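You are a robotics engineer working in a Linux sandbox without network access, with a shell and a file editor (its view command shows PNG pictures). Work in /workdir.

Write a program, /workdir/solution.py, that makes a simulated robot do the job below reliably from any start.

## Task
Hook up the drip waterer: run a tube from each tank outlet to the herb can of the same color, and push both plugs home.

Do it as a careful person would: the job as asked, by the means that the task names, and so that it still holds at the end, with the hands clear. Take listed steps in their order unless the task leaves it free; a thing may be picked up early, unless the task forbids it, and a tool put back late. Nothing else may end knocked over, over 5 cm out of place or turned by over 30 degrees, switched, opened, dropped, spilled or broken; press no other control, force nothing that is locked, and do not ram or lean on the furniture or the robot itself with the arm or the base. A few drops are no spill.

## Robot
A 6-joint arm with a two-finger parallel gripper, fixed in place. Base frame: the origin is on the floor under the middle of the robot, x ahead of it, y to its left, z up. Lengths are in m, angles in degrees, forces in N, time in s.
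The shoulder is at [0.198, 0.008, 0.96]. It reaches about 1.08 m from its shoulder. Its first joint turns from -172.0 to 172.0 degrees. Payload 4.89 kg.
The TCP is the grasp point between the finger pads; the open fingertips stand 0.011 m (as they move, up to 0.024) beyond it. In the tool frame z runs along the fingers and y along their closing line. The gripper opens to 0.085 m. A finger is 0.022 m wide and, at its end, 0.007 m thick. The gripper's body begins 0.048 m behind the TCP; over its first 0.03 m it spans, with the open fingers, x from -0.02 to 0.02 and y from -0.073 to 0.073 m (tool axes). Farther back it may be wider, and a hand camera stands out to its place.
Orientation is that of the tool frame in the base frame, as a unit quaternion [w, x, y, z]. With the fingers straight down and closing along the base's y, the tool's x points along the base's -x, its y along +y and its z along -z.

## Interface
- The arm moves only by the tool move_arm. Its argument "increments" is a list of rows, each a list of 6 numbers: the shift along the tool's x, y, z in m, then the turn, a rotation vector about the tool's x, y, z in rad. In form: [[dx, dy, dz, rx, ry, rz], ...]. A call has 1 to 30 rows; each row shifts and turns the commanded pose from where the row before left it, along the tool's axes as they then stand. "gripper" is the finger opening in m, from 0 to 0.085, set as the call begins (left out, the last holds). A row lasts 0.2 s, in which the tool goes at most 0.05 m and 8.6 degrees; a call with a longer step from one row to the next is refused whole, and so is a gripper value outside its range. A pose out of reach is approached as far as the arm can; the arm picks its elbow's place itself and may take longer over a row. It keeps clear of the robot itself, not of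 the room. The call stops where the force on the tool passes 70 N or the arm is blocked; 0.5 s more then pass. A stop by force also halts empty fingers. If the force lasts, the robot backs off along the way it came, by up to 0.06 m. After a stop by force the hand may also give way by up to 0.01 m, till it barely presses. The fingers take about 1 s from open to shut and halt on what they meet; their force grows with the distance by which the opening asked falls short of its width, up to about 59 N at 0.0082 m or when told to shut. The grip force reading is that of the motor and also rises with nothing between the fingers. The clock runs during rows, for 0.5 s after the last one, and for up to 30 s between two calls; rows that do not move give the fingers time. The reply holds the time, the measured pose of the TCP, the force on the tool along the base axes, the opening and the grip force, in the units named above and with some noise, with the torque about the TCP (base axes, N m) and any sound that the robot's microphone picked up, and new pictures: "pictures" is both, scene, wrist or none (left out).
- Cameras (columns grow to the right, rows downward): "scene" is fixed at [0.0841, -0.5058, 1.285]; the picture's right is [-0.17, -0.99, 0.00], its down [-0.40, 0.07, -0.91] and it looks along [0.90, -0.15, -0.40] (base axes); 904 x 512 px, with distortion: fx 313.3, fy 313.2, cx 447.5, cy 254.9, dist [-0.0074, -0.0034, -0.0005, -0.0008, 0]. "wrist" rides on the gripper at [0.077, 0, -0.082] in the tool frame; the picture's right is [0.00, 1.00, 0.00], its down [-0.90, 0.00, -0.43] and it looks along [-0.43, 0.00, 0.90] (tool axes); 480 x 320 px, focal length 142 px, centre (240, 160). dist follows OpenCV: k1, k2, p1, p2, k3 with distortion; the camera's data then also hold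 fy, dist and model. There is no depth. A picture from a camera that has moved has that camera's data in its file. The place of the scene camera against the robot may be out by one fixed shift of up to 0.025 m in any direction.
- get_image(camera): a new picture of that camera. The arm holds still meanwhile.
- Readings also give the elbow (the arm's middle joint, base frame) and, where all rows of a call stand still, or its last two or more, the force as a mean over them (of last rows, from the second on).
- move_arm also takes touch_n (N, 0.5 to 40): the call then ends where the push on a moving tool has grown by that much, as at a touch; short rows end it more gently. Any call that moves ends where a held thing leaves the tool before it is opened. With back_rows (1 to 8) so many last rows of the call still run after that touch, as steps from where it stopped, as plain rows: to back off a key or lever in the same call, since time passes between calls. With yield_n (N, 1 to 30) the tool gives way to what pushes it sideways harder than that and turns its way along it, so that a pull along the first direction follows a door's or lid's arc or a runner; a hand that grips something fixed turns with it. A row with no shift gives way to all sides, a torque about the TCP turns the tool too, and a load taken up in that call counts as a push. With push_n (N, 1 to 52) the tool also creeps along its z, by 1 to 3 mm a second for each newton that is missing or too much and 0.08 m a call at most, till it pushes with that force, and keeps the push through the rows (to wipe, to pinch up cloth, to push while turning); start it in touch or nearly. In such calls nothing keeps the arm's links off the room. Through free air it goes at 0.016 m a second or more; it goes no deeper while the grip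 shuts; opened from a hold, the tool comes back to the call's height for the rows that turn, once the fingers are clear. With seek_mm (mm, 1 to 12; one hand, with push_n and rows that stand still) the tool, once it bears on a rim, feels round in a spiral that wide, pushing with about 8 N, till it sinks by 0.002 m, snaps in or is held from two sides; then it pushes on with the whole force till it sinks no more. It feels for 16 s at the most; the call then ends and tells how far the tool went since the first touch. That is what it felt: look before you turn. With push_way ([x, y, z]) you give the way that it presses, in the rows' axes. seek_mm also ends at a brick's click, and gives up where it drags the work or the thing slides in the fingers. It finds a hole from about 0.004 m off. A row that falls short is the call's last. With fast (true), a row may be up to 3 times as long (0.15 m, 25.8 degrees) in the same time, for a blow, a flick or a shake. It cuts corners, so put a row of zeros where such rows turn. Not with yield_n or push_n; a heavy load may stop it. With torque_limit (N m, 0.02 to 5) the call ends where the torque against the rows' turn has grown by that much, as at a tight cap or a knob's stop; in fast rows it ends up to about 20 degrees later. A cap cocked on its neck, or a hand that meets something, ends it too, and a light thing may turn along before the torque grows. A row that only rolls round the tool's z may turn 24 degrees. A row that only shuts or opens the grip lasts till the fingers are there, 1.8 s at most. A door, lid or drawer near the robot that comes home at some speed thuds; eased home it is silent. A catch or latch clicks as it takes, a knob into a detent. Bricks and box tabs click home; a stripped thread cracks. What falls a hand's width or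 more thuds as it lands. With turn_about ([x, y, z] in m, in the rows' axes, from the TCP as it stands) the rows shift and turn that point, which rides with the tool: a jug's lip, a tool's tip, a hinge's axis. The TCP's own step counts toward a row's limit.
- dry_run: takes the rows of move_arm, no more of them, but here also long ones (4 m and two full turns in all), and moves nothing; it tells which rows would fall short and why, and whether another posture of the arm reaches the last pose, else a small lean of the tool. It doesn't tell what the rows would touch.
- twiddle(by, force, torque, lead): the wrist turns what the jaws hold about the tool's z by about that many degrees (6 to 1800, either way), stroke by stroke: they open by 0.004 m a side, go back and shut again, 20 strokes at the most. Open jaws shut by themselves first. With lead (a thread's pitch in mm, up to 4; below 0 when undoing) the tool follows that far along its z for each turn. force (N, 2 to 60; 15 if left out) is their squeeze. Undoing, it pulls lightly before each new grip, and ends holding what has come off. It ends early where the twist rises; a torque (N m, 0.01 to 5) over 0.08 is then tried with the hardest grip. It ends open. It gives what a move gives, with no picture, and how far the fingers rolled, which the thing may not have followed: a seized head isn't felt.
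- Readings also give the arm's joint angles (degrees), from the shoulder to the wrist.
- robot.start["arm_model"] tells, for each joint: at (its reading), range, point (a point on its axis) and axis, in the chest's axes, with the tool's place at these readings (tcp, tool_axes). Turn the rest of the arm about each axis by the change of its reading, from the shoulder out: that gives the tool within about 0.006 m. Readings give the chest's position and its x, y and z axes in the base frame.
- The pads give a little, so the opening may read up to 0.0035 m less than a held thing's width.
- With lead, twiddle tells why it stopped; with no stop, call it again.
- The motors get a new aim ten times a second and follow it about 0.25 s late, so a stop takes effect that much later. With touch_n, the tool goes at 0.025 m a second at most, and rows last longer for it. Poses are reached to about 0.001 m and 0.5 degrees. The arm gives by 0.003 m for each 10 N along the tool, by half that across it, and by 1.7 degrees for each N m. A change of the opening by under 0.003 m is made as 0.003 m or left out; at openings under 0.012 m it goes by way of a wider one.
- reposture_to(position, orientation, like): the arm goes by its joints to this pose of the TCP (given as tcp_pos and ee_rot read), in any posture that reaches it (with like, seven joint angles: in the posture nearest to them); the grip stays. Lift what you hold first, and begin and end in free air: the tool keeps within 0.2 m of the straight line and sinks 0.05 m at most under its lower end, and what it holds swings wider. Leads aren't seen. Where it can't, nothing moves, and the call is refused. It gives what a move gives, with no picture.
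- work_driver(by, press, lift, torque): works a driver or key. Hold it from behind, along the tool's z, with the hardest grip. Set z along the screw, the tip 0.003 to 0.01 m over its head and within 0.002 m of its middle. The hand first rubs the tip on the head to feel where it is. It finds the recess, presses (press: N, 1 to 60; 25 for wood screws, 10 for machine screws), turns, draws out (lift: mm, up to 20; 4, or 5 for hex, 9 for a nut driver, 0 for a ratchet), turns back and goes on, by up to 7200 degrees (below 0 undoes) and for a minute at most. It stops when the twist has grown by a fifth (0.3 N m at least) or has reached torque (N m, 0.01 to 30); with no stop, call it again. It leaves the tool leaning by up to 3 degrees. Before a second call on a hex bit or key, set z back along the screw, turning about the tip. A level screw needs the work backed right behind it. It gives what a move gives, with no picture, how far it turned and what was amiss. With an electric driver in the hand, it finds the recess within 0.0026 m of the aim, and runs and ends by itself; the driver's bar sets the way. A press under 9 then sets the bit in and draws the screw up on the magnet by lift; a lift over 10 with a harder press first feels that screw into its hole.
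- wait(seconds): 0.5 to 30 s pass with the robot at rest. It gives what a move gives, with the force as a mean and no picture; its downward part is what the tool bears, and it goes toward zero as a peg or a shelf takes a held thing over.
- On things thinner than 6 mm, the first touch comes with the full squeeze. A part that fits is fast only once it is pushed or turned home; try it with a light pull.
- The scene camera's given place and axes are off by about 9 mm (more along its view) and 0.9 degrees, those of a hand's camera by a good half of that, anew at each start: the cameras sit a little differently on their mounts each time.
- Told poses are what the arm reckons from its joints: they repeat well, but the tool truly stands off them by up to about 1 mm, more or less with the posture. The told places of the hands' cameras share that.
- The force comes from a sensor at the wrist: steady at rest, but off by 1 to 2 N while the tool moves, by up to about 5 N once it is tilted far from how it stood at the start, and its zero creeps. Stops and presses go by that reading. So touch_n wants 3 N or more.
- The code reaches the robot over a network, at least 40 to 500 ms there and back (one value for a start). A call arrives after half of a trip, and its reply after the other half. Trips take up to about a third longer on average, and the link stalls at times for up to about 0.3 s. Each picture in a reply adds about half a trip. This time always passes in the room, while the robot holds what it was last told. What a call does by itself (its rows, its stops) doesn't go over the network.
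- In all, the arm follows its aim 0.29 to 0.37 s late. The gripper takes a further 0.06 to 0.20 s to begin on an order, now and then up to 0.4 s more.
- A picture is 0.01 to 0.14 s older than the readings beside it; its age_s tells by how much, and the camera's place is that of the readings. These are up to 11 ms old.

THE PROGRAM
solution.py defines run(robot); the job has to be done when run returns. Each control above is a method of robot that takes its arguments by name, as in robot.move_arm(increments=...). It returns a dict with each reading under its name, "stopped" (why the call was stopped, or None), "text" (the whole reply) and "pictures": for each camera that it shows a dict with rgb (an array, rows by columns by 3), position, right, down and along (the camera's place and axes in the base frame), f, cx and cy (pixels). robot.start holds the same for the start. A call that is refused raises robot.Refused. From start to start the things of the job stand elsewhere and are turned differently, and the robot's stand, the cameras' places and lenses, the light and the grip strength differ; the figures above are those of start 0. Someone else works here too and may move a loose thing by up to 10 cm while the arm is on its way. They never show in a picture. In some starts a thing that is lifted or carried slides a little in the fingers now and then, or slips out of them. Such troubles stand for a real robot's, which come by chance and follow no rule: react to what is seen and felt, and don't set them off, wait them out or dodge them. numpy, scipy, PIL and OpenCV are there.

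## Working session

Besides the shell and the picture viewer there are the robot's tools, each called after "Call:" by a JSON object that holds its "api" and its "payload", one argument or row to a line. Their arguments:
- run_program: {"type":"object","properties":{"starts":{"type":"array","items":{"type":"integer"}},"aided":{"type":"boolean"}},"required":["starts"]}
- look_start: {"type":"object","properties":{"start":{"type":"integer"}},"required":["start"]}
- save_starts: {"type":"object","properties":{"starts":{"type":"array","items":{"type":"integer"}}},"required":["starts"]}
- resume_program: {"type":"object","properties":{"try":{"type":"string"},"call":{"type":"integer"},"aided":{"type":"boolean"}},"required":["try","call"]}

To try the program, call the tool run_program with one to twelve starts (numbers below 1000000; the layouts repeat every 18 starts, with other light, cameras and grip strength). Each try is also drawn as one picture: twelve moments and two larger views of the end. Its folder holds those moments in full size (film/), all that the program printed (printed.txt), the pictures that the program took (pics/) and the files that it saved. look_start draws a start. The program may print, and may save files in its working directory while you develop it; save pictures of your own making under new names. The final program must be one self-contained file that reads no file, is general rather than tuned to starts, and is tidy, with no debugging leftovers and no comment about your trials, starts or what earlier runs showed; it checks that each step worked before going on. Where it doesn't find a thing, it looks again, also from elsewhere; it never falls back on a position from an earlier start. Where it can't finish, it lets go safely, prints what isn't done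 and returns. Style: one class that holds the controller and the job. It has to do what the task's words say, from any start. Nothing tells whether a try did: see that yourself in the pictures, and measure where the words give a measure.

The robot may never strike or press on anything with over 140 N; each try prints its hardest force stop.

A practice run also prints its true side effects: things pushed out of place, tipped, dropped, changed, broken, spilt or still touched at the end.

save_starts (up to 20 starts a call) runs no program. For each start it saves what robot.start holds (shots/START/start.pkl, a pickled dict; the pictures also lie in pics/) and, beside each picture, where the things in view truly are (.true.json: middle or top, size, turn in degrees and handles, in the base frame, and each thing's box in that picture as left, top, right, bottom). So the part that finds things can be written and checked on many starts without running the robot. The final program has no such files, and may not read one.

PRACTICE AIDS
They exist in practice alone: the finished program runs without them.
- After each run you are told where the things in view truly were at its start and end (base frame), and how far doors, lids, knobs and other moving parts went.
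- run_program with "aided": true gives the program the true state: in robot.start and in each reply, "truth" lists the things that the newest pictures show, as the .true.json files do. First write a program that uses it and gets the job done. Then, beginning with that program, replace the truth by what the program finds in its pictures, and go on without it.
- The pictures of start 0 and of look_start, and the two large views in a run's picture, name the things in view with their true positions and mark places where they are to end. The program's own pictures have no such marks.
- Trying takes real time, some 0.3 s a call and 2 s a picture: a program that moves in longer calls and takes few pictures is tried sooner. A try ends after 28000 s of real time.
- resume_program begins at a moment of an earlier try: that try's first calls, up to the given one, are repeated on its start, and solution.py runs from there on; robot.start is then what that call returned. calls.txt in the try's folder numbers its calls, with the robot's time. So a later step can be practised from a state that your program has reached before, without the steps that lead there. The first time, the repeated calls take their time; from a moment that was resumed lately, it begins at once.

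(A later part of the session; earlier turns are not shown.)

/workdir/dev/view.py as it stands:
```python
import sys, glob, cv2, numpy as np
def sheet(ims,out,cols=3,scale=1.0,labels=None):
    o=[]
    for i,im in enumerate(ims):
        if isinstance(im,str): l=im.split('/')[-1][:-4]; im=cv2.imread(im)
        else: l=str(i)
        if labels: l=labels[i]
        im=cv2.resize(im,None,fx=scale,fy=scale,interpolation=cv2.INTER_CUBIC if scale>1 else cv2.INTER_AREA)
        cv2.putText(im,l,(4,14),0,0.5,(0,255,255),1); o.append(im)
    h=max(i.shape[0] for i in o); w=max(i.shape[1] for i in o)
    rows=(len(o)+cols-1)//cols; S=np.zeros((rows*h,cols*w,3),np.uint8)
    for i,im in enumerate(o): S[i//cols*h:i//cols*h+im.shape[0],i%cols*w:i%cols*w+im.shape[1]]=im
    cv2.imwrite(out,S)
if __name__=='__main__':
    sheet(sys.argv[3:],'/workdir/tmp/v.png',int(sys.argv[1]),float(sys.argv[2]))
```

View /workdir/tmp/v1.png

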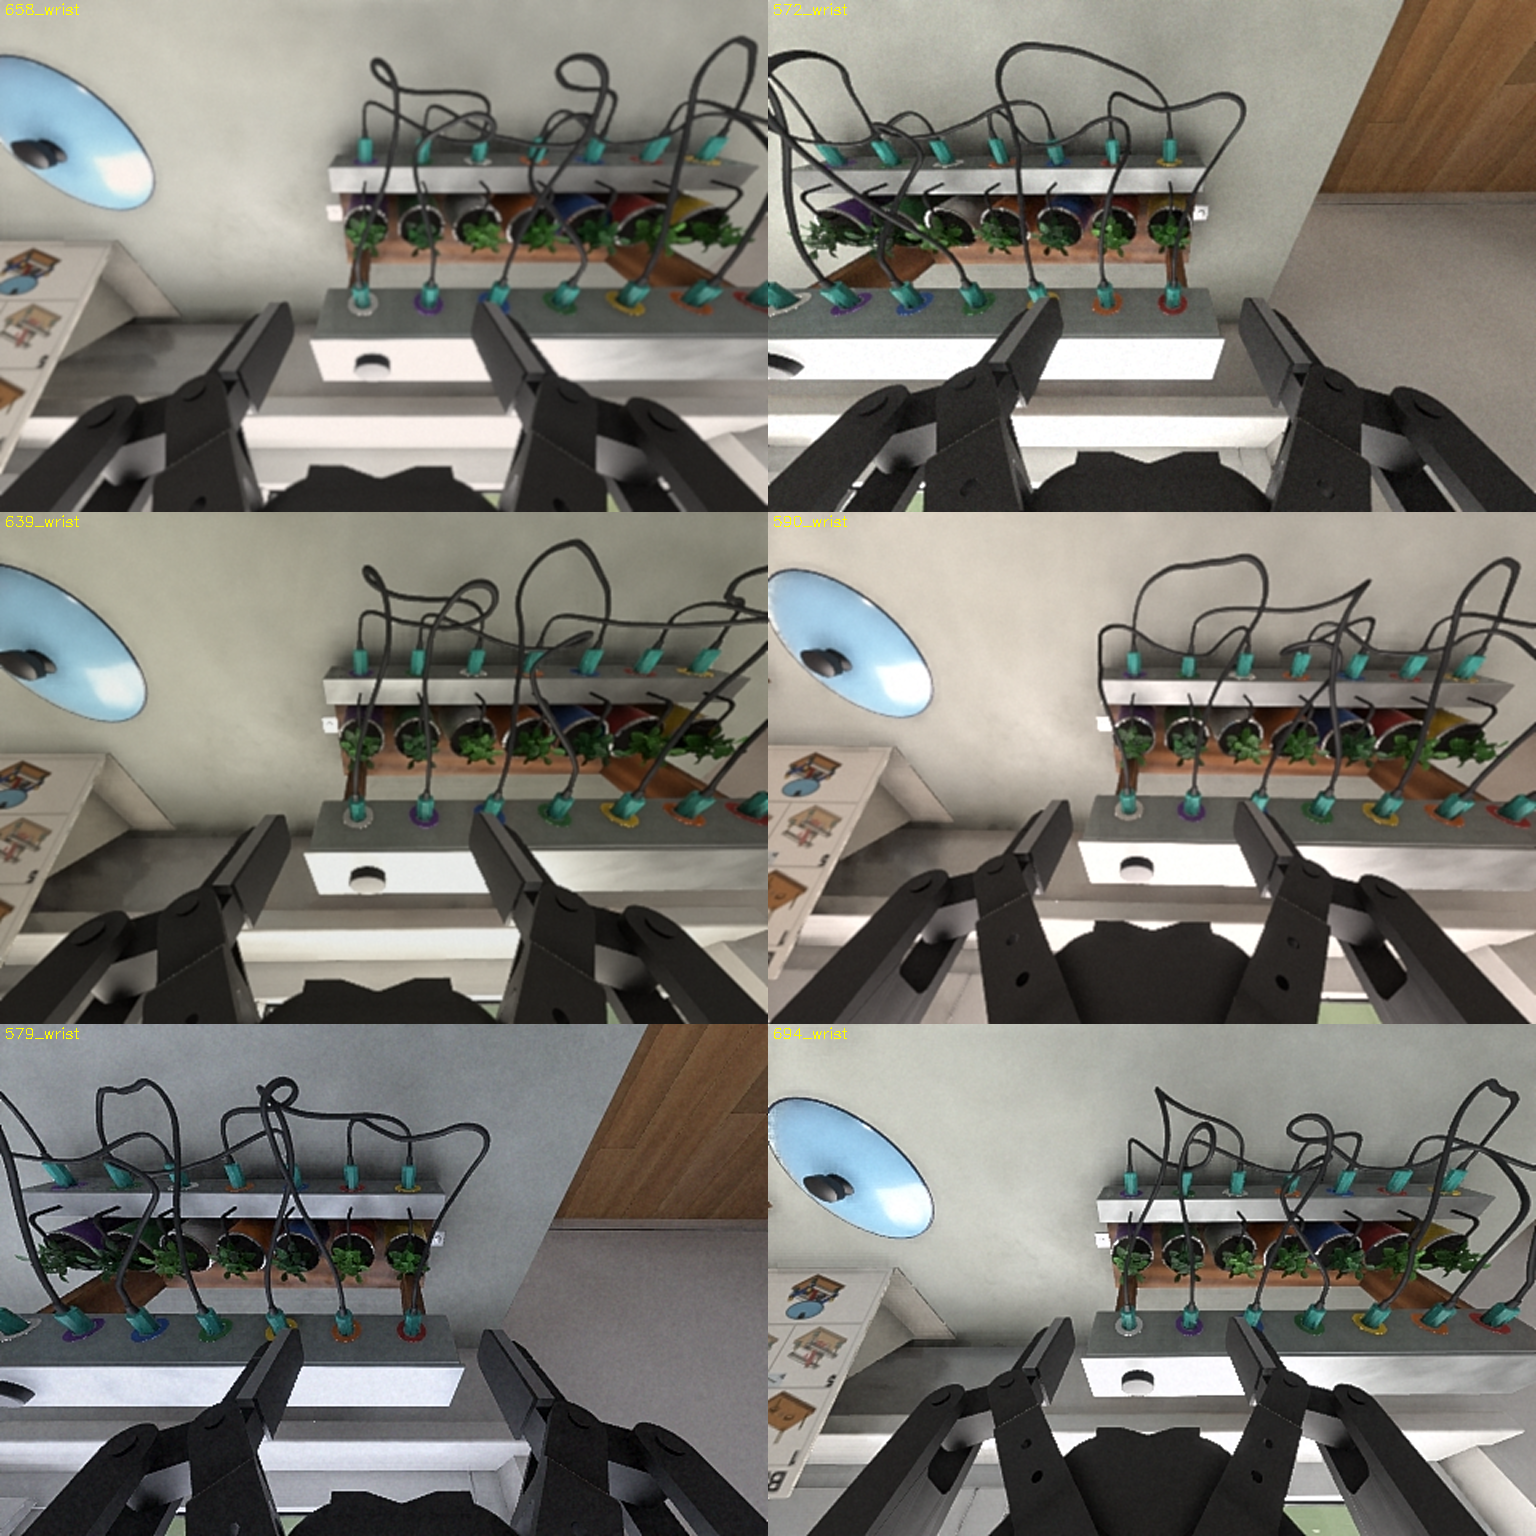

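View /workdir/tmp/v2.png

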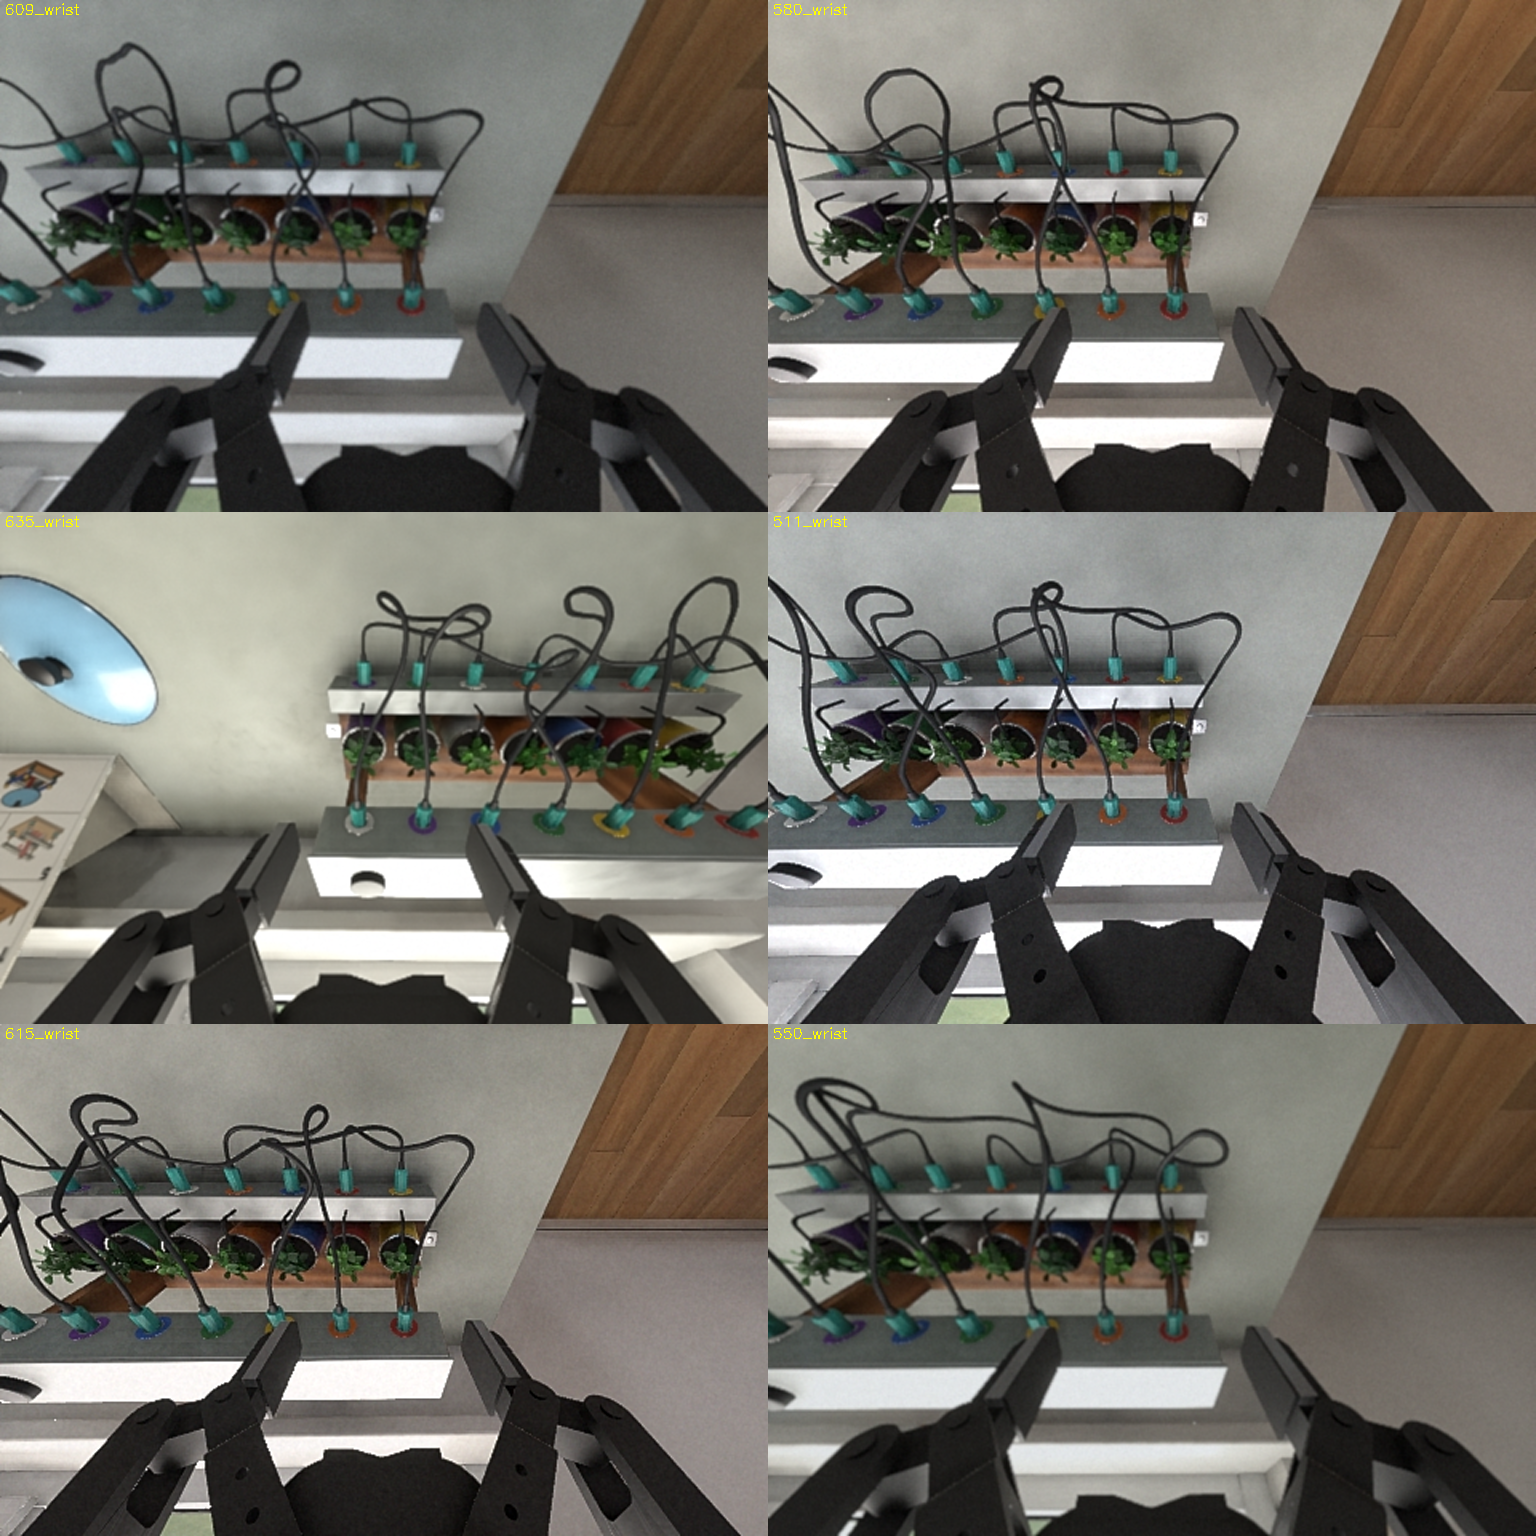

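Call:
{"api": "run_program", "payload": {
  "starts": [1032,1033,1034,1035,1036,1037]
}}

```text
start 1032: the program ran to its end; ended at 1567 s after 520 calls; force stops 0; side effects: none; picture: runs/047_start1032/film.png
truly, at the start (base frame, m): drip tube middle [0.69, -0.241, 0.743]; tube plug middle [0.783, -0.295, 0.747], turned -131.0 degrees; tube plug middle [0.757, -0.325, 0.747], turned -131.0 degrees; drip tube middle [0.557, -0.264, 0.743]; tube plug middle [0.625, -0.347, 0.747], turned -151.0 degrees; tube plug middle [0.59, -0.366, 0.747], turned -151.0 degrees; drip tube middle [0.497, -0.344, 0.743]; tube plug middle [0.577, -0.415, 0.747], turned -142.0 degrees; tube plug middle [0.546, -0.439, 0.747], turned -142.0 degrees; drip tube middle [0.436, -0.405, 0.743]; tube plug middle [0.508, -0.484, 0.747], turned -149.0 degrees; tube plug middle [0.474, -0.505, 0.747], turned -149.0 degrees; drip tube middle [0.325, -0.416, 0.743]; tube plug middle [0.386, -0.504, 0.747], turned -156.0 degrees; tube plug middle [0.349, -0.52, 0.747], turned -156.0 degrees; drip tube middle [0.304, -0.515, 0.743]
truly, at the end (base frame, m): drip tube middle [0.563, -0.415, 0.842]; tube plug middle [0.622, -0.538, 0.898], turned -135.0 degrees; tube plug middle [0.641, -0.377, 0.774], turned -134.0 degrees; drip tube middle [0.474, -0.506, 0.841]; tube plug middle [0.531, -0.628, 0.898], turned -135.0 degrees; tube plug middle [0.551, -0.467, 0.774], turned -134.0 degrees; drip tube middle [0.569, -0.433, 0.834]; tube plug middle [0.667, -0.492, 0.898], turned -135.0 degrees; tube plug middle [0.506, -0.512, 0.774], turned -135.0 degrees; drip tube middle [0.396, -0.61, 0.835]; tube plug middle [0.441, -0.719, 0.898], turned -136.0 degrees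; tube plug middle [0.46, -0.558, 0.774], turned -134.0 degrees; drip tube middle [0.625, -0.373, 0.846]; tube plug middle [0.596, -0.422, 0.774], turned -136.0 degrees; tube plug middle [0.712, -0.447, 0.898], turned -134.0 degrees; drip tube middle [0.449, -0.528, 0.845]
All tubes are hooked up.

start 1033: the program ran to its end; ended at 1482 s after 519 calls; force stops 0; side effects: none; picture: runs/047_start1033/film.png
truly, at the start (base frame, m): drip tube middle [0.528, -0.038, 0.743]; tube plug middle [0.627, -0.079, 0.747], turned -124.0 degrees; tube plug middle [0.605, -0.113, 0.747], turned -124.0 degrees; drip tube middle [0.539, -0.203, 0.743]; tube plug middle [0.643, -0.175, 0.747], turned -85.0 degrees; tube plug middle [0.646, -0.215, 0.747], turned -85.0 degrees; drip tube middle [0.484, -0.294, 0.743]; tube plug middle [0.573, -0.234, 0.747], turned -67.0 degrees; tube plug middle [0.589, -0.271, 0.747], turned -67.0 degrees; drip tube middle [0.474, -0.38, 0.744]; tube plug middle [0.568, -0.333, 0.747], turned -74.0 degrees; tube plug middle [0.58, -0.362, 0.748], turned -71.0 degrees; drip tube middle [0.519, -0.415, 0.744]; tube plug middle [0.628, -0.435, 0.747], turned -108.0 degrees; tube plug middle [0.605, -0.474, 0.747], turned -111.0 degrees; drip tube middle [0.542, -0.56, 0.743]
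truly, at the end (base frame, m): drip tube middle [0.657, -0.161, 0.835]; tube plug middle [0.77, -0.163, 0.898], turned -90.0 degrees; tube plug middle [0.67, -0.227, 0.774], turned -90.0 degrees; drip tube middle [0.663, -0.5, 0.835]; tube plug middle [0.769, -0.547, 0.898], turned -91.0 degrees; tube plug middle [0.67, -0.419, 0.774], turned -89.0 degrees; drip tube middle [0.662, -0.372, 0.835]; tube plug middle [0.77, -0.419, 0.898], turned -91.0 degrees; tube plug middle [0.67, -0.291, 0.774], turned -90.0 degrees; drip tube middle [0.652, -0.241, 0.848]; tube plug middle [0.77, -0.291, 0.898], turned 90.0 degrees; tube plug middle [0.67, -0.163, 0.774], turned 90.0 degrees; drip tube middle [0.646, -0.268, 0.83]; tube plug middle [0.67, -0.355, 0.774], turned -91.0 degrees; tube plug middle [0.769, -0.227, 0.897], turned -89.0 degrees; drip tube middle [0.642, -0.401, 0.842]
All tubes are hooked up.

start 1034: the program ran to its end; ended at 1507 s after 507 calls; force stops 0; side effects: none; picture: runs/047_start1034/film.png
truly, at the start (base frame, m): drip tube middle [0.611, 0.136, 0.743]; tube plug middle [0.718, 0.121, 0.747], turned -109.0 degrees; tube plug middle [0.705, 0.083, 0.747], turned -109.0 degrees; drip tube middle [0.528, 0.048, 0.743]; tube plug middle [0.635, 0.046, 0.747], turned -101.0 degrees; tube plug middle [0.628, 0.007, 0.747], turned -101.0 degrees; drip tube middle [0.53, -0.095, 0.743]; tube plug middle [0.628, -0.052, 0.747], turned -77.0 degrees; tube plug middle [0.638, -0.091, 0.747], turned -77.0 degrees; drip tube middle [0.592, -0.175, 0.743]; tube plug middle [0.694, -0.14, 0.747], turned -82.0 degrees; tube plug middle [0.699, -0.18, 0.747], turned -82.0 degrees; drip tube middle [0.567, -0.239,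 0.743]; tube plug middle [0.674, -0.237, 0.747], turned -100.0 degrees; tube plug middle [0.667, -0.277, 0.747], turned -100.0 degrees; drip tube middle [0.666, -0.408, 0.743]
truly, at the end (base frame, m): drip tube middle [0.702, -0.044, 0.84]; tube plug middle [0.82, -0.091, 0.898], turned -91.0 degrees; tube plug middle [0.72, 0.037, 0.774], turned -89.0 degrees; drip tube middle [0.703, 0.036, 0.841]; tube plug middle [0.82, 0.037, 0.898], turned -90.0 degrees; tube plug middle [0.72, -0.027, 0.774], turned -90.0 degrees; drip tube middle [0.712, -0.302, 0.834]; tube plug middle [0.819, -0.347, 0.898], turned -91.0 degrees; tube plug middle [0.72, -0.219, 0.774], turned -89.0 degrees; drip tube middle [0.719, -0.193, 0.822]; tube plug middle [0.72, -0.091, 0.774], turned -89.0 degrees; tube plug middle [0.82, -0.219, 0.898], turned -90.0 degrees; drip tube middle [0.692, -0.086, 0.845]; tube plug middle [0.72, -0.155, 0.774], turned -90.0 degrees; tube plug middle [0.82, -0.028, 0.898], turned -88.0 degrees; drip tube middle [0.715, -0.28, 0.839]
All tubes are hooked up.

start 1035: the program ran to its end; ended at 1688 s after 609 calls; force stops 0; side effects: none; picture: runs/047_start1035/film.png
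truly, at the start (base frame, m): drip tube middle [0.032, 0.841, 0.743]; tube plug middle [0.134, 0.874, 0.747], turned -83.0 degrees; tube plug middle [0.139, 0.834, 0.747], turned -83.0 degrees; drip tube middle [0.102, 0.694, 0.743]; tube plug middle [0.186, 0.76, 0.747], turned -63.0 degrees; tube plug middle [0.204, 0.725, 0.747], turned -63.0 degrees; drip tube middle [0.148, 0.628, 0.743]; tube plug middle [0.237, 0.688, 0.747], turned -67.0 degrees; tube plug middle [0.253, 0.651, 0.747], turned -67.0 degrees; drip tube middle [0.256, 0.568, 0.743]; tube plug middle [0.325, 0.651, 0.747], turned -51.0 degrees; tube plug middle [0.35, 0.62, 0.747], turned -51.0 degrees; drip tube middle [0.311, 0.478, 0.743]; tube plug middle [0.385, 0.556, 0.747], turned -54.0 degrees; tube plug middle [0.409, 0.523, 0.747], turned -54.0 degrees; drip tube middle [0.421, 0.417, 0.743]
truly, at the end (base frame, m): drip tube middle [0.275, 0.714, 0.843]; tube plug middle [0.396, 0.763, 0.898], turned -46.0 degrees; tube plug middle [0.235, 0.782, 0.774], turned -44.0 degrees; drip tube middle [0.223, 0.771, 0.839]; tube plug middle [0.306, 0.853, 0.898], turned -45.0 degrees; tube plug middle [0.28, 0.737, 0.774], turned -45.0 degrees; drip tube middle [0.439, 0.527, 0.84]; tube plug middle [0.532, 0.627, 0.898], turned -45.0 degrees; tube plug middle [0.507, 0.511, 0.774], turned -45.0 degrees; drip tube middle [0.47, 0.54, 0.835]; tube plug middle [0.577, 0.582, 0.898], turned -46.0 degrees; tube plug middle [0.417, 0.601, 0.774], turned -44.0 degrees; drip tube middle [0.391, 0.614, 0.832]; tube plug middle [0.326, 0.692, 0.774], turned -45.0 degrees; tube plug middle [0.487, 0.672, 0.898], turned -45.0 degrees; drip tube middle [0.294, 0.685, 0.842]
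All tubes are hooked up.

start 1036: the program ran to its end; ended at 1600 s after 551 calls; force stops 0; side effects: none; picture: runs/047_start1036/film.png
truly, at the start (base frame, m): drip tube middle [0.535, 0.448, 0.743]; tube plug middle [0.636, 0.483, 0.747], turned -81.0 degrees; tube plug middle [0.642, 0.444, 0.747], turned -81.0 degrees; drip tube middle [0.528, 0.373, 0.743]; tube plug middle [0.631, 0.404, 0.747], turned -84.0 degrees; tube plug middle [0.635, 0.364, 0.747], turned -84.0 degrees; drip tube middle [0.547, 0.264, 0.744]; tube plug middle [0.638, 0.323, 0.748], turned -68.0 degrees; tube plug middle [0.654, 0.281, 0.748], turned -68.0 degrees; drip tube middle [0.588, 0.254, 0.745]; tube plug middle [0.696, 0.232, 0.747], turned -113.0 degrees; tube plug middle [0.668, 0.18, 0.747], turned -122.0 degrees; drip tube middle [0.556, 0.169, 0.743]; tube plug middle [0.654, 0.126, 0.747], turned -125.0 degrees; tube plug middle [0.631, 0.093, 0.747], turned -125.0 degrees; drip tube middle [0.527, -0.015, 0.743]
truly, at the end (base frame, m): drip tube middle [0.693, 0.304, 0.841]; tube plug middle [0.72, 0.387, 0.774], turned -89.0 degrees; drip tube middle [0.71, 0.295, 0.83]; tube plug middle [0.82, 0.323, 0.898], turned -90.0 degrees; tube plug middle [0.72, 0.195, 0.774], turned -90.0 degrees; drip tube middle [0.704, 0.393, 0.843]; tube plug middle [0.72, 0.323, 0.774], turned 89.0 degrees; tube plug middle [0.82, 0.387, 0.898], turned 90.0 degrees; drip tube middle [0.687, 0.168, 0.831]; tube plug middle [0.72, 0.259, 0.774], turned -89.0 degrees; tube plug middle [0.82, 0.131, 0.898], turned -90.0 degrees; drip tube middle [0.693, 0.045, 0.838]; tube plug middle [0.82, 0.003, 0.898], turned -90.0 degrees; tube plug middle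 [0.72, 0.131, 0.774], turned -89.0 degrees; drip tube middle [0.711, 0.148, 0.836]; tube plug middle [0.72, 0.067, 0.774], turned -91.0 degrees
All tubes are hooked up.

start 1037: the program ran to its end; ended at 2761 s after 958 calls; force stops 0; side effects: none; picture: runs/047_start1037/film.png
truly, at the start (base frame, m): drip tube middle [0.659, 0.286, 0.743]; tube plug middle [0.743, 0.353, 0.747], turned -62.0 degrees; tube plug middle [0.762, 0.317, 0.747], turned -62.0 degrees; drip tube middle [0.583, 0.174, 0.743]; tube plug middle [0.687, 0.201, 0.747], turned -86.0 degrees; tube plug middle [0.69, 0.162, 0.747], turned -86.0 degrees; drip tube middle [0.566, 0.093, 0.743]; tube plug middle [0.672, 0.112, 0.747], turned -91.0 degrees; tube plug middle [0.671, 0.072, 0.747], turned -91.0 degrees; drip tube middle [0.597, -0.029, 0.743]; tube plug middle [0.701, 0.0, 0.747], turned -85.0 degrees; tube plug middle [0.704, -0.04, 0.747], turned -85.0 degrees; drip tube middle [0.565, -0.095, 0.743]; tube plug middle [0.671, -0.084, 0.747], turned -94.0 degrees; tube plug middle [0.668, -0.124, 0.747], turned -94.0 degrees; drip tube middle [0.574, -0.179, 0.743]
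truly, at the end (base frame, m): drip tube middle [0.693, 0.106, 0.841]; tube plug middle [0.82, 0.059, 0.898], turned -91.0 degrees; tube plug middle [0.72, 0.187, 0.774], turned -89.0 degrees; drip tube middle [0.7, 0.186, 0.84]; tube plug middle [0.819, 0.187, 0.898], turned -90.0 degrees; tube plug middle [0.72, 0.123, 0.774], turned -91.0 degrees; drip tube middle [0.71, -0.022, 0.835]; tube plug middle [0.82, -0.069, 0.898], turned -91.0 degrees; tube plug middle [0.72, 0.059, 0.774], turned -89.0 degrees; drip tube middle [0.684, -0.181, 0.853]; tube plug middle [0.72, -0.197, 0.774], turned -90.0 degrees; tube plug middle [0.82, -0.133, 0.898], turned -90.0 degrees; drip tube middle [0.691, 0.076, 0.843]; tube plug middle [0.72, -0.005, 0.774], turned -91.0 degrees; tube plug middle [0.82, 0.123, 0.897], turned -89.0 degrees; drip tube middle [0.704, -0.161, 0.807]
All tubes are hooked up.
```

```bash
cd /workdir && head -5 runs/046_start1020/calls.txt | cut -c1-300; for d in runs/046_*; do echo "== $d thud:$(grep -ci thud $d/calls.txt) left:$(grep -ciE 'left the|leaves|slip' $d/calls.txt)"; done; cat runs/046_*/calls.txt | grep -ioE 'stopped.{0,80}' | sed -E 's/[0-9.]+/N/g' | sort | uniq -c | sort -rn | head
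```

```text
1 3.1 s move_arm
2 5.3 s move_arm
3 7.9 s move_arm
4 9.8 s move_arm
5 11.9 s move_arm
== runs/046_start1020 thud:0 left:0
== runs/046_start1021 thud:0 left:0
== runs/046_start1022 thud:0 left:0
== runs/046_start1023 thud:0 left:0
== runs/046_start1024 thud:0 left:0
== runs/046_start1025 thud:0 left:0
== runs/046_start1026 thud:0 left:0
== runs/046_start1027 thud:0 left:0
== runs/046_start1028 thud:0 left:0
== runs/046_start1029 thud:0 left:0
== runs/046_start1030 thud:0 left:0
== runs/046_start1031 thud:0 left:0
```

```bash
cd /workdir && md5sum solution.py keep/final_v9.py && cat runs/047_start1037/printed.txt && ls runs/047_start1037/film && ls runs/047_start1037/pics | wc -l && awk '{print $4}' runs/047_start1037/calls.txt | sort | uniq -c && fs=""; for d in runs/047_start103[2-7]; do fs="$fs $(ls $d/pics/*_wrist.png | sort -V | tail -1)"; done; python3 dev/view.py 2 1.6 $fs && cp tmp/v.png tmp/v1.png
```

```text
f4cea294d7caffc39d45ac27945fb9e8  solution.py
f4cea294d7caffc39d45ac27945fb9e8  keep/final_v9.py
All tubes are hooked up.
00_0s.png
01_55s.png
02_142s.png
03_236s.png
04_379s.png
05_590s.png
06_913s.png
07_1129s.png
08_1400s.png
09_1731s.png
10_2261s.png
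11_2761s.png
734
    958 move_arm
```

View /workdir/runs/047_start1037/film.png

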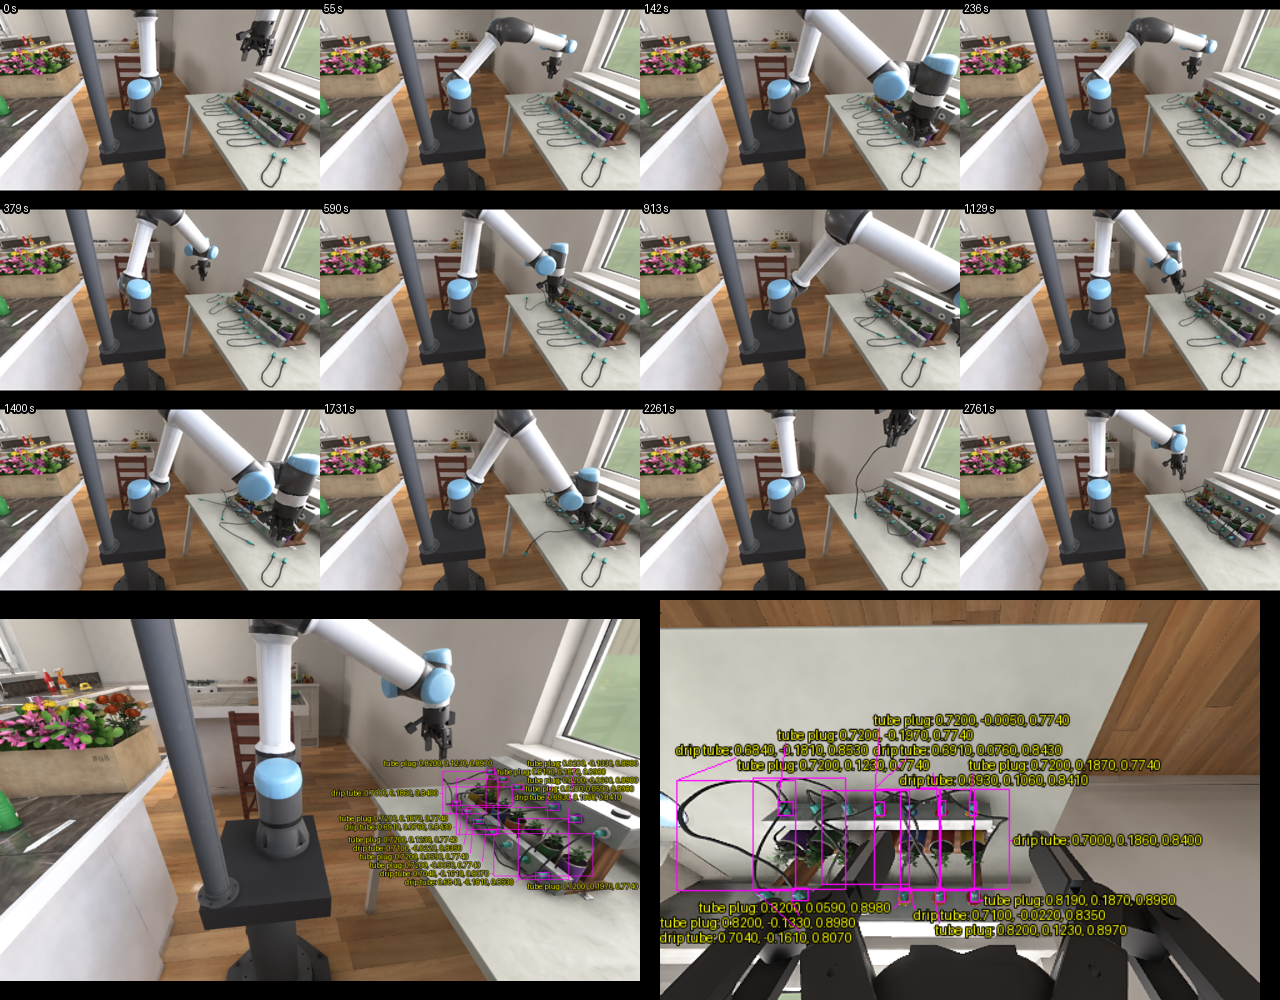

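View /workdir/tmp/v1.png

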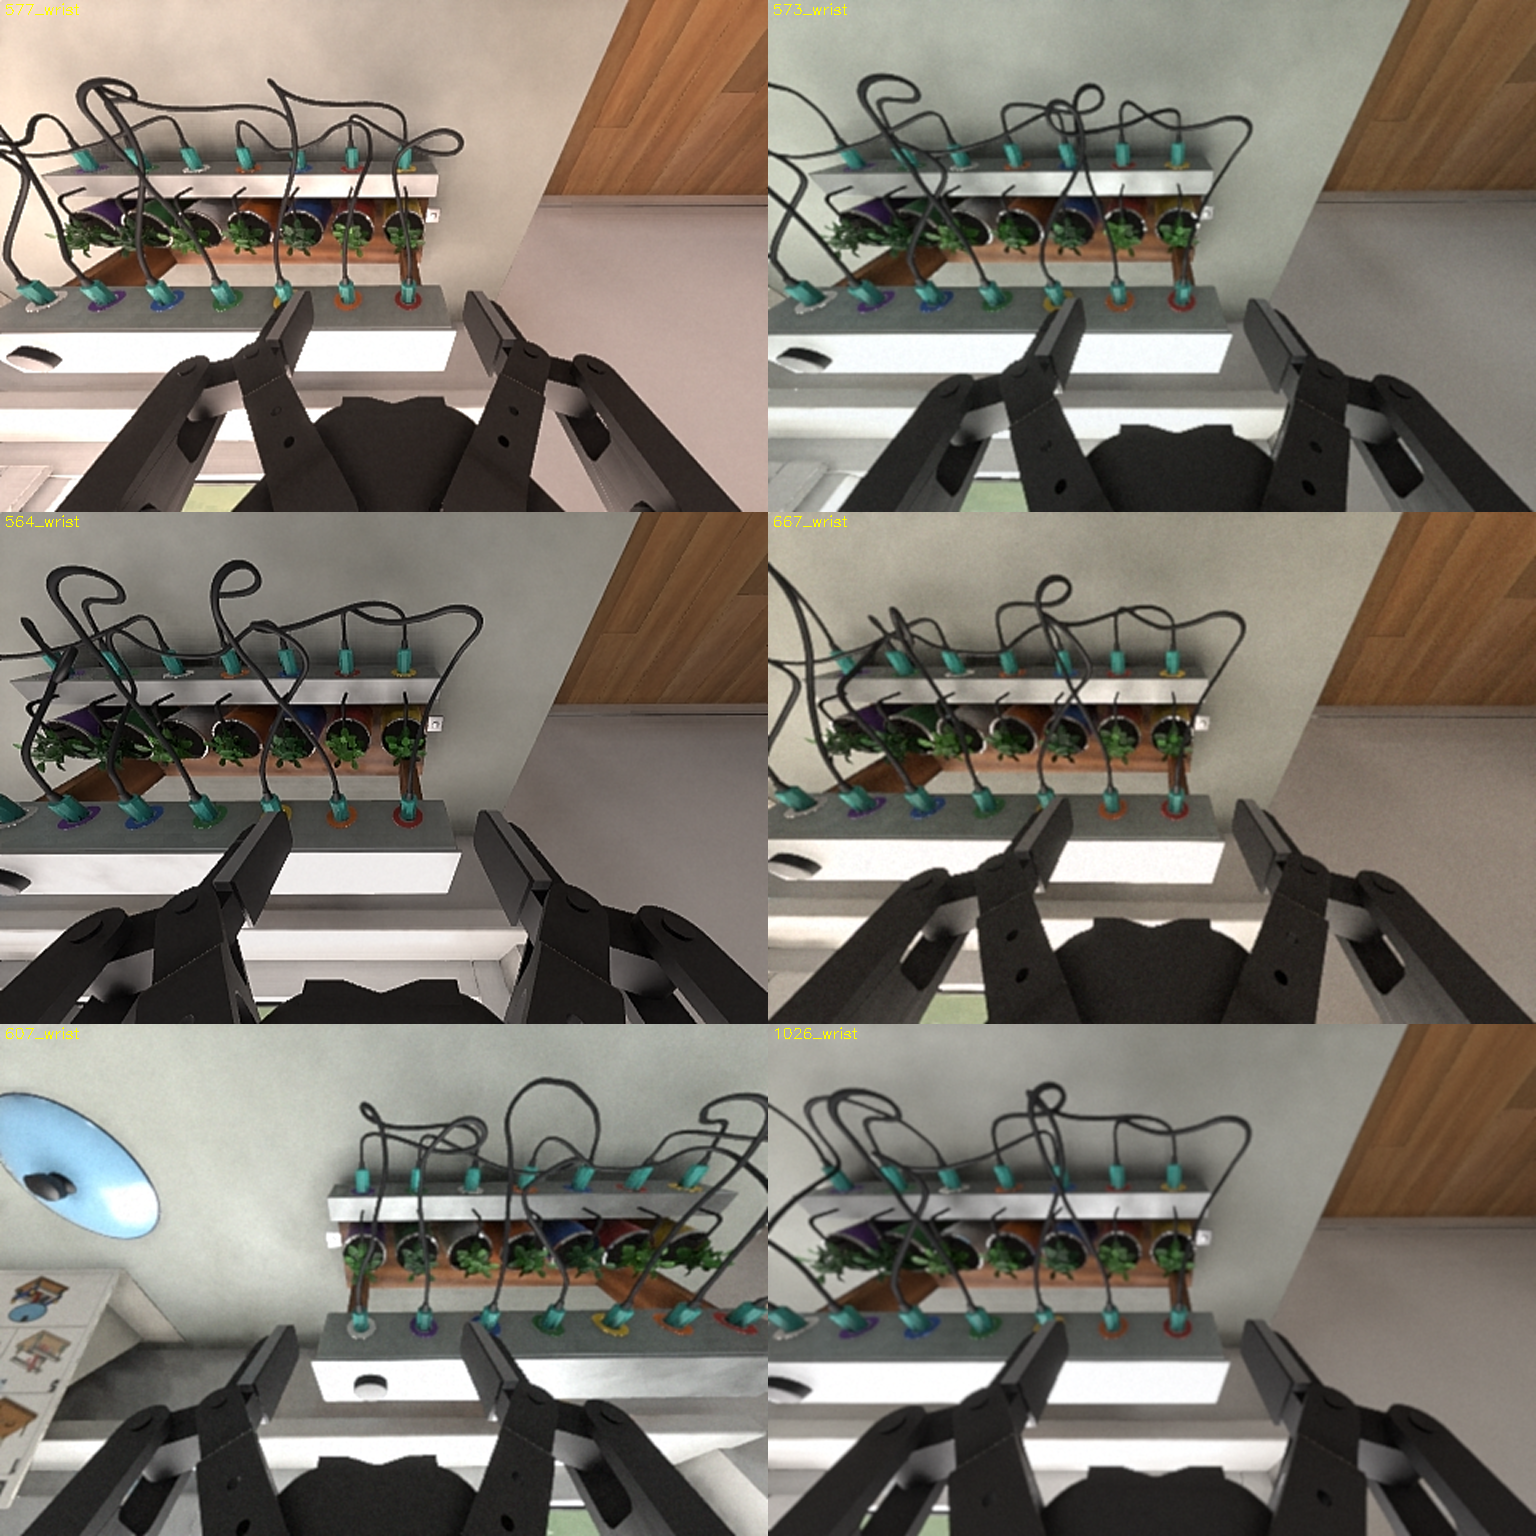

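```bash
cd /workdir && awk '$2>1650' runs/047_start1037/calls.txt | awk 'NR%25==1' ; ls runs/047_start1037/pics | grep png | sort -V | tail -150 | tr '\n' ' '; echo; cat runs/047_start1037/pics/$(ls runs/047_start1037/pics | grep json | sort -V | tail -1); ls dev
```

```text
568 1652.0 s move_arm
593 1716.0 s move_arm
618 1774.6 s move_arm
643 1861.6 s move_arm
668 1953.2 s move_arm
693 2004.3 s move_arm
718 2063.1 s move_arm
743 2132.3 s move_arm
768 2185.1 s move_arm
793 2280.1 s move_arm
818 2361.9 s move_arm
843 2421.8 s move_arm
868 2500.0 s move_arm
893 2585.8 s move_arm
918 2645.6 s move_arm
943 2730.2 s move_arm
603_wrist.png 607_wrist.png 608_wrist.png 609_wrist.png 610_wrist.png 611_wrist.png 612_wrist.png 613_wrist.png 614_wrist.png 618_wrist.png 619_wrist.png 620_wrist.png 621_wrist.png 622_wrist.png 627_wrist.png 628_wrist.png 629_wrist.png 630_wrist.png 631_wrist.png 632_wrist.png 633_wrist.png 634_wrist.png 638_wrist.png 639_wrist.png 640_wrist.png 641_wrist.png 642_wrist.png 646_wrist.png 647_wrist.png 648_wrist.png 649_wrist.png 650_wrist.png 651_wrist.png 652_wrist.png 653_wrist.png 658_wrist.png 679_wrist.png 680_wrist.png 681_wrist.png 682_wrist.png 683_wrist.png 687_wrist.png 688_wrist.png 689_wrist.png 690_wrist.png 691_wrist.png 692_wrist.png 693_wrist.png 694_wrist.png 698_wrist.png 715_wrist.png 716_wrist.png 717_wrist.png 718_wrist.png 719_wrist.png 723_wrist.png 730_wrist.png 748_wrist.png 749_wrist.png 750_wrist.png 751_wrist.png 752_wrist.png 756_wrist.png 757_wrist.png 758_wrist.png 759_wrist.png 760_wrist.png 761_wrist.png 762_wrist.png 763_wrist.png 767_wrist.png 768_wrist.png 769_wrist.png 771_wrist.png 772_wrist.png 776_wrist.png 777_wrist.png 778_wrist.png 779_wrist.png 780_wrist.png 781_wrist.png 782_wrist.png 783_wrist.png 787_wrist.png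 788_wrist.png 789_wrist.png 790_wrist.png 791_wrist.png 795_wrist.png 796_wrist.png 797_wrist.png 798_wrist.png 799_wrist.png 800_wrist.png 801_wrist.png 802_wrist.png 807_wrist.png 831_wrist.png 832_wrist.png 833_wrist.png 834_wrist.png 835_wrist.png 839_wrist.png 840_wrist.png 841_wrist.png 842_wrist.png 843_wrist.png 844_wrist.png 845_wrist.png 846_wrist.png 850_wrist.png 867_wrist.png 868_wrist.png 869_wrist.png 870_wrist.png 871_wrist.png 875_wrist.png 882_wrist.png 899_wrist.png 900_wrist.png 901_wrist.png 902_wrist.png 903_wrist.png 907_wrist.png 914_wrist.png 928_wrist.png 929_wrist.png 930_wrist.png 931_wrist.png 932_wrist.png 936_wrist.png 944_wrist.png 976_wrist.png 977_wrist.png 978_wrist.png 979_wrist.png 980_wrist.png 984_wrist.png 995_wrist.png 996_wrist.png 997_wrist.png 998_wrist.png 1000_wrist.png 1004_wrist.png 1010_wrist.png 1022_wrist.png 1023_wrist.png 1024_wrist.png 1025_wrist.png 1026_wrist.png 
{"position": [0.648, 0.1627, 1.0533], "right": [0.0003, 1.0, -0.0016], "down": [0.7933, 0.0007, 0.6088], "along": [0.6088, -0.0015, -0.7933], "f": 141.9, "cx": 240.0, "cy": 160.0, "age_s": 0.024}__pycache__
base.py
build.sh
col.py
core.py
e1.py
e2.py
e3.py
e4.py
e5.py
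ed.py
ev.sh
evlook.py
exp.sh
final.py
ins.py
job.py
judge.py
log.py
looks.py
maps.sh
off.py
parts
rect.py
replay.py
resume.sh
rexp.sh
rexp2.sh
see.py
tail_dev.py
tri.py
view.py
wp.py
```

```bash
cd /workdir && grep -n "    def \|^class \|^def " solution.py
```

```text
73:class DripWatererJob:
74:    def __init__(self, robot):
94:    def heading(yaw):
98:    def unit(turn):
102:    def wrap(angle):
105:    def turned(self, vector, angle):
108:    def leaning(self, yaw, tilt):
114:    def waterer_axes(self):
117:    def spot(self, ahead, right, up):
121:    def local(self, points):
124:    def sockets(self, frame=None):
130:    def seat(self, socket):
134:    def tool_at(self, pose):
145:    def changed(pose, **values):
153:    def note(self, reply):
168:    def measure_arm(start):
172:        def across(a, b):
179:    def posture(self, pos, axes):
196:    def leeway(self, pose):
199:    def turn_range(self, pose):
204:    def reachable(self, pose, spare=0.012):
208:    def within_reach(self, pose, spare=0.012):
219:    def run_rows(self, rows, pictures="none", **options):
230:    def rows_through(self, stations, step):
242:    def move(self, pos, axes, step=0.04, rest=0, **options):
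245:    def swing_toward(self, pos, axes):
252:    def travel(self, *poses, step=0.03, rest=0, **options):
271:    def true_pose(self):
275:    def nudge(self, shift, rows=1, rest=0, **options):
281:    def load_since(self, idle):
284:    def ease(self, idle, keep=0.0):
295:    def set_fingers(self, opening, **options):
300:    def view_of(self, reply, camera="wrist"):
307:    def look_from(self, pos, axes):
315:    def view_after(self, reply):
320:    def camera(self, view, mount=None):
327:    def project(self, view, points, mount=None):
332:    def on_level(self, view, pixels, height):
339:    def sample(self, view, points, image=None):
347:    def teal(rgb):
351:    def teal_spots(self, view, height):
361:    def densest(spots, reach=0.33):
366:    def plug_level(self, views, middle):
378:    def ring_candidates(self, view, middle, yaw, height):
384:        def circle(radius, count, left):
400:    def fit_row(self, points, weights, yaw):
420:    def find_ring(self, view, guess, reach):
435:        def slide(image, kernel):
438:        def vertex(a, b, c):
454:    def rings_in(self, view, reach, least=0.55):
465:    def adjust(self, views, reach):
472:        def misses(x):
477:        def cost(x):
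484:    def match_colours(self, views):
501:    def rough_places(self):
511:    def find_heap(self, middle):
526:    def measure_waterer(self, middle, yaw, back, aside, up):
544:    def survey(self):
556:    def develop(self, view):
580:    def map_grid():
584:    def read(layer, places):
591:    def map_to_picture(self, view, up):
596:    def lay_flat(self, view, image, up):
602:    def weigh(self, views):
614:    def blend(self, views, image, mask, up, unseen=0.0):
622:    def measure_table(self, views):
628:        def extent(profile, ticks, inside):
637:    def plug_fit(self, teal, dark, places, turns):
641:        def mean(layer, lengthwise, sideways):
651:    def find_plugs(self, views):
684:    def follow(self, chart, plug):
714:    def trace_tubes(self, chart, plugs):
719:        def meeting_point(state, side):
723:        def course(history, n, i):
746:    def pair_up(count, routes):
748:        def shared(one, other):
765:    def measure_heights(self, views, course):
784:    def crossings(one, other):
789:        def height(line, middle, gaps):
801:    def same_place(self, plug, other):
804:    def join_plugs(self, views, plugs, routes):
818:    def tube_with(self, ends):
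828:    def read_table(self, views, can):
853:    def sweep(self, stops):
866:    def look_over_table(self, can=None):
880:    def measure_plug(self, view, middle, pitches):
917:    def hand_points(opening):
930:    def clearance(self, pose, opening, apart_from=None):
939:    def footprint(self, at, turn, inner, outer, lengthwise):
945:    def from_plugs(self, points, plugs):
957:    def from_tubes(points, tubes):
961:    def from_edge(self, at):
964:    def setbacks_at(self, at):
968:    def hooked_up(self):
971:    def arc_spans(self, cans):
975:    def under_arcs(self, right, other):
980:    def snags_at(self, pose):
984:    def depth_in_arcs(self, pose):
990:    def among_arcs(self, at):
997:    def pinch_risk(self, scene, plug):
1010:    def socket_pose(self, socket, tilt, spare=0.015):
1018:    def plan_grip(self, scene, plug, socket):
1035:    def plan_starts(self, scene):
1068:    def plan_hold(self, scene, plug, wish, farthest=TUBE_LENGTH / 2 - 0.022, flips=(False, True)):
1101:    def bend_of(plug):
1104:    def swing_way(self, hold, angle, slide):
1116:    def bed_cost(self, at, turn, plugs, tubes):
1125:    def plan_swing(self, scene, hold, side):
1155:    def plan_lift(self, scene):
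1168:    def plan_landing(self, scene, hold):
1197:    def plan_pull(self, scene, plugs):
1215:    def plan_lane(self, tubes, flipped, behind):
1243:    def back_out(self, line):
1252:    def unhook(self, attempt):
1268:    def to_aisle(self, up=None):
1279:    def hover_over(self, pose, opening):
1292:    def lower_to(self, pose, short=0.0025):
1298:    def let_go(self, opening):
1302:    def holds_plug(self):
1305:    def raise_plug(self):
1315:    def take_plug(self, grip):
1329:    def take_tube(self, hold):
1342:    def carry_to(self, socket):
1361:    def line_up(self, socket):
1384:    def push_in(self, socket, idle, hardest):
1400:    def resists_tug(self, idle):
1407:    def press_home(self, socket, home, retry):
1429:    def pull_out(self, way):
1439:    def insert(self, socket):
1454:    def plug_in(self, grip):
1465:    def lay_down(self, pose):
1477:    def take_seated_plug(self, socket, out=0.0):
1493:    def press_again(self, socket, out):
1501:    def unplug(self, socket):
1513:    def draw_aside(self, scene, plug, side):
1536:    def lift_off(self, scene, hold):
1559:    def pull_free(self, tubes, flipped=False, behind=0.0):
1582:    def free_side(self, right):
1587:    def start_tube(self, scene):
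1608:    def finish_tube(self, scene, can):
1633:    def still_on_table(self, plug):
1638:    def look_at_seats(self):
1657:    def check_seats(self):
1669:    def take_step(self):
1683:    def hook_up_all(self):
1696:    def withdraw(self):
1704:    def work(self):
1723:def run(robot):
```

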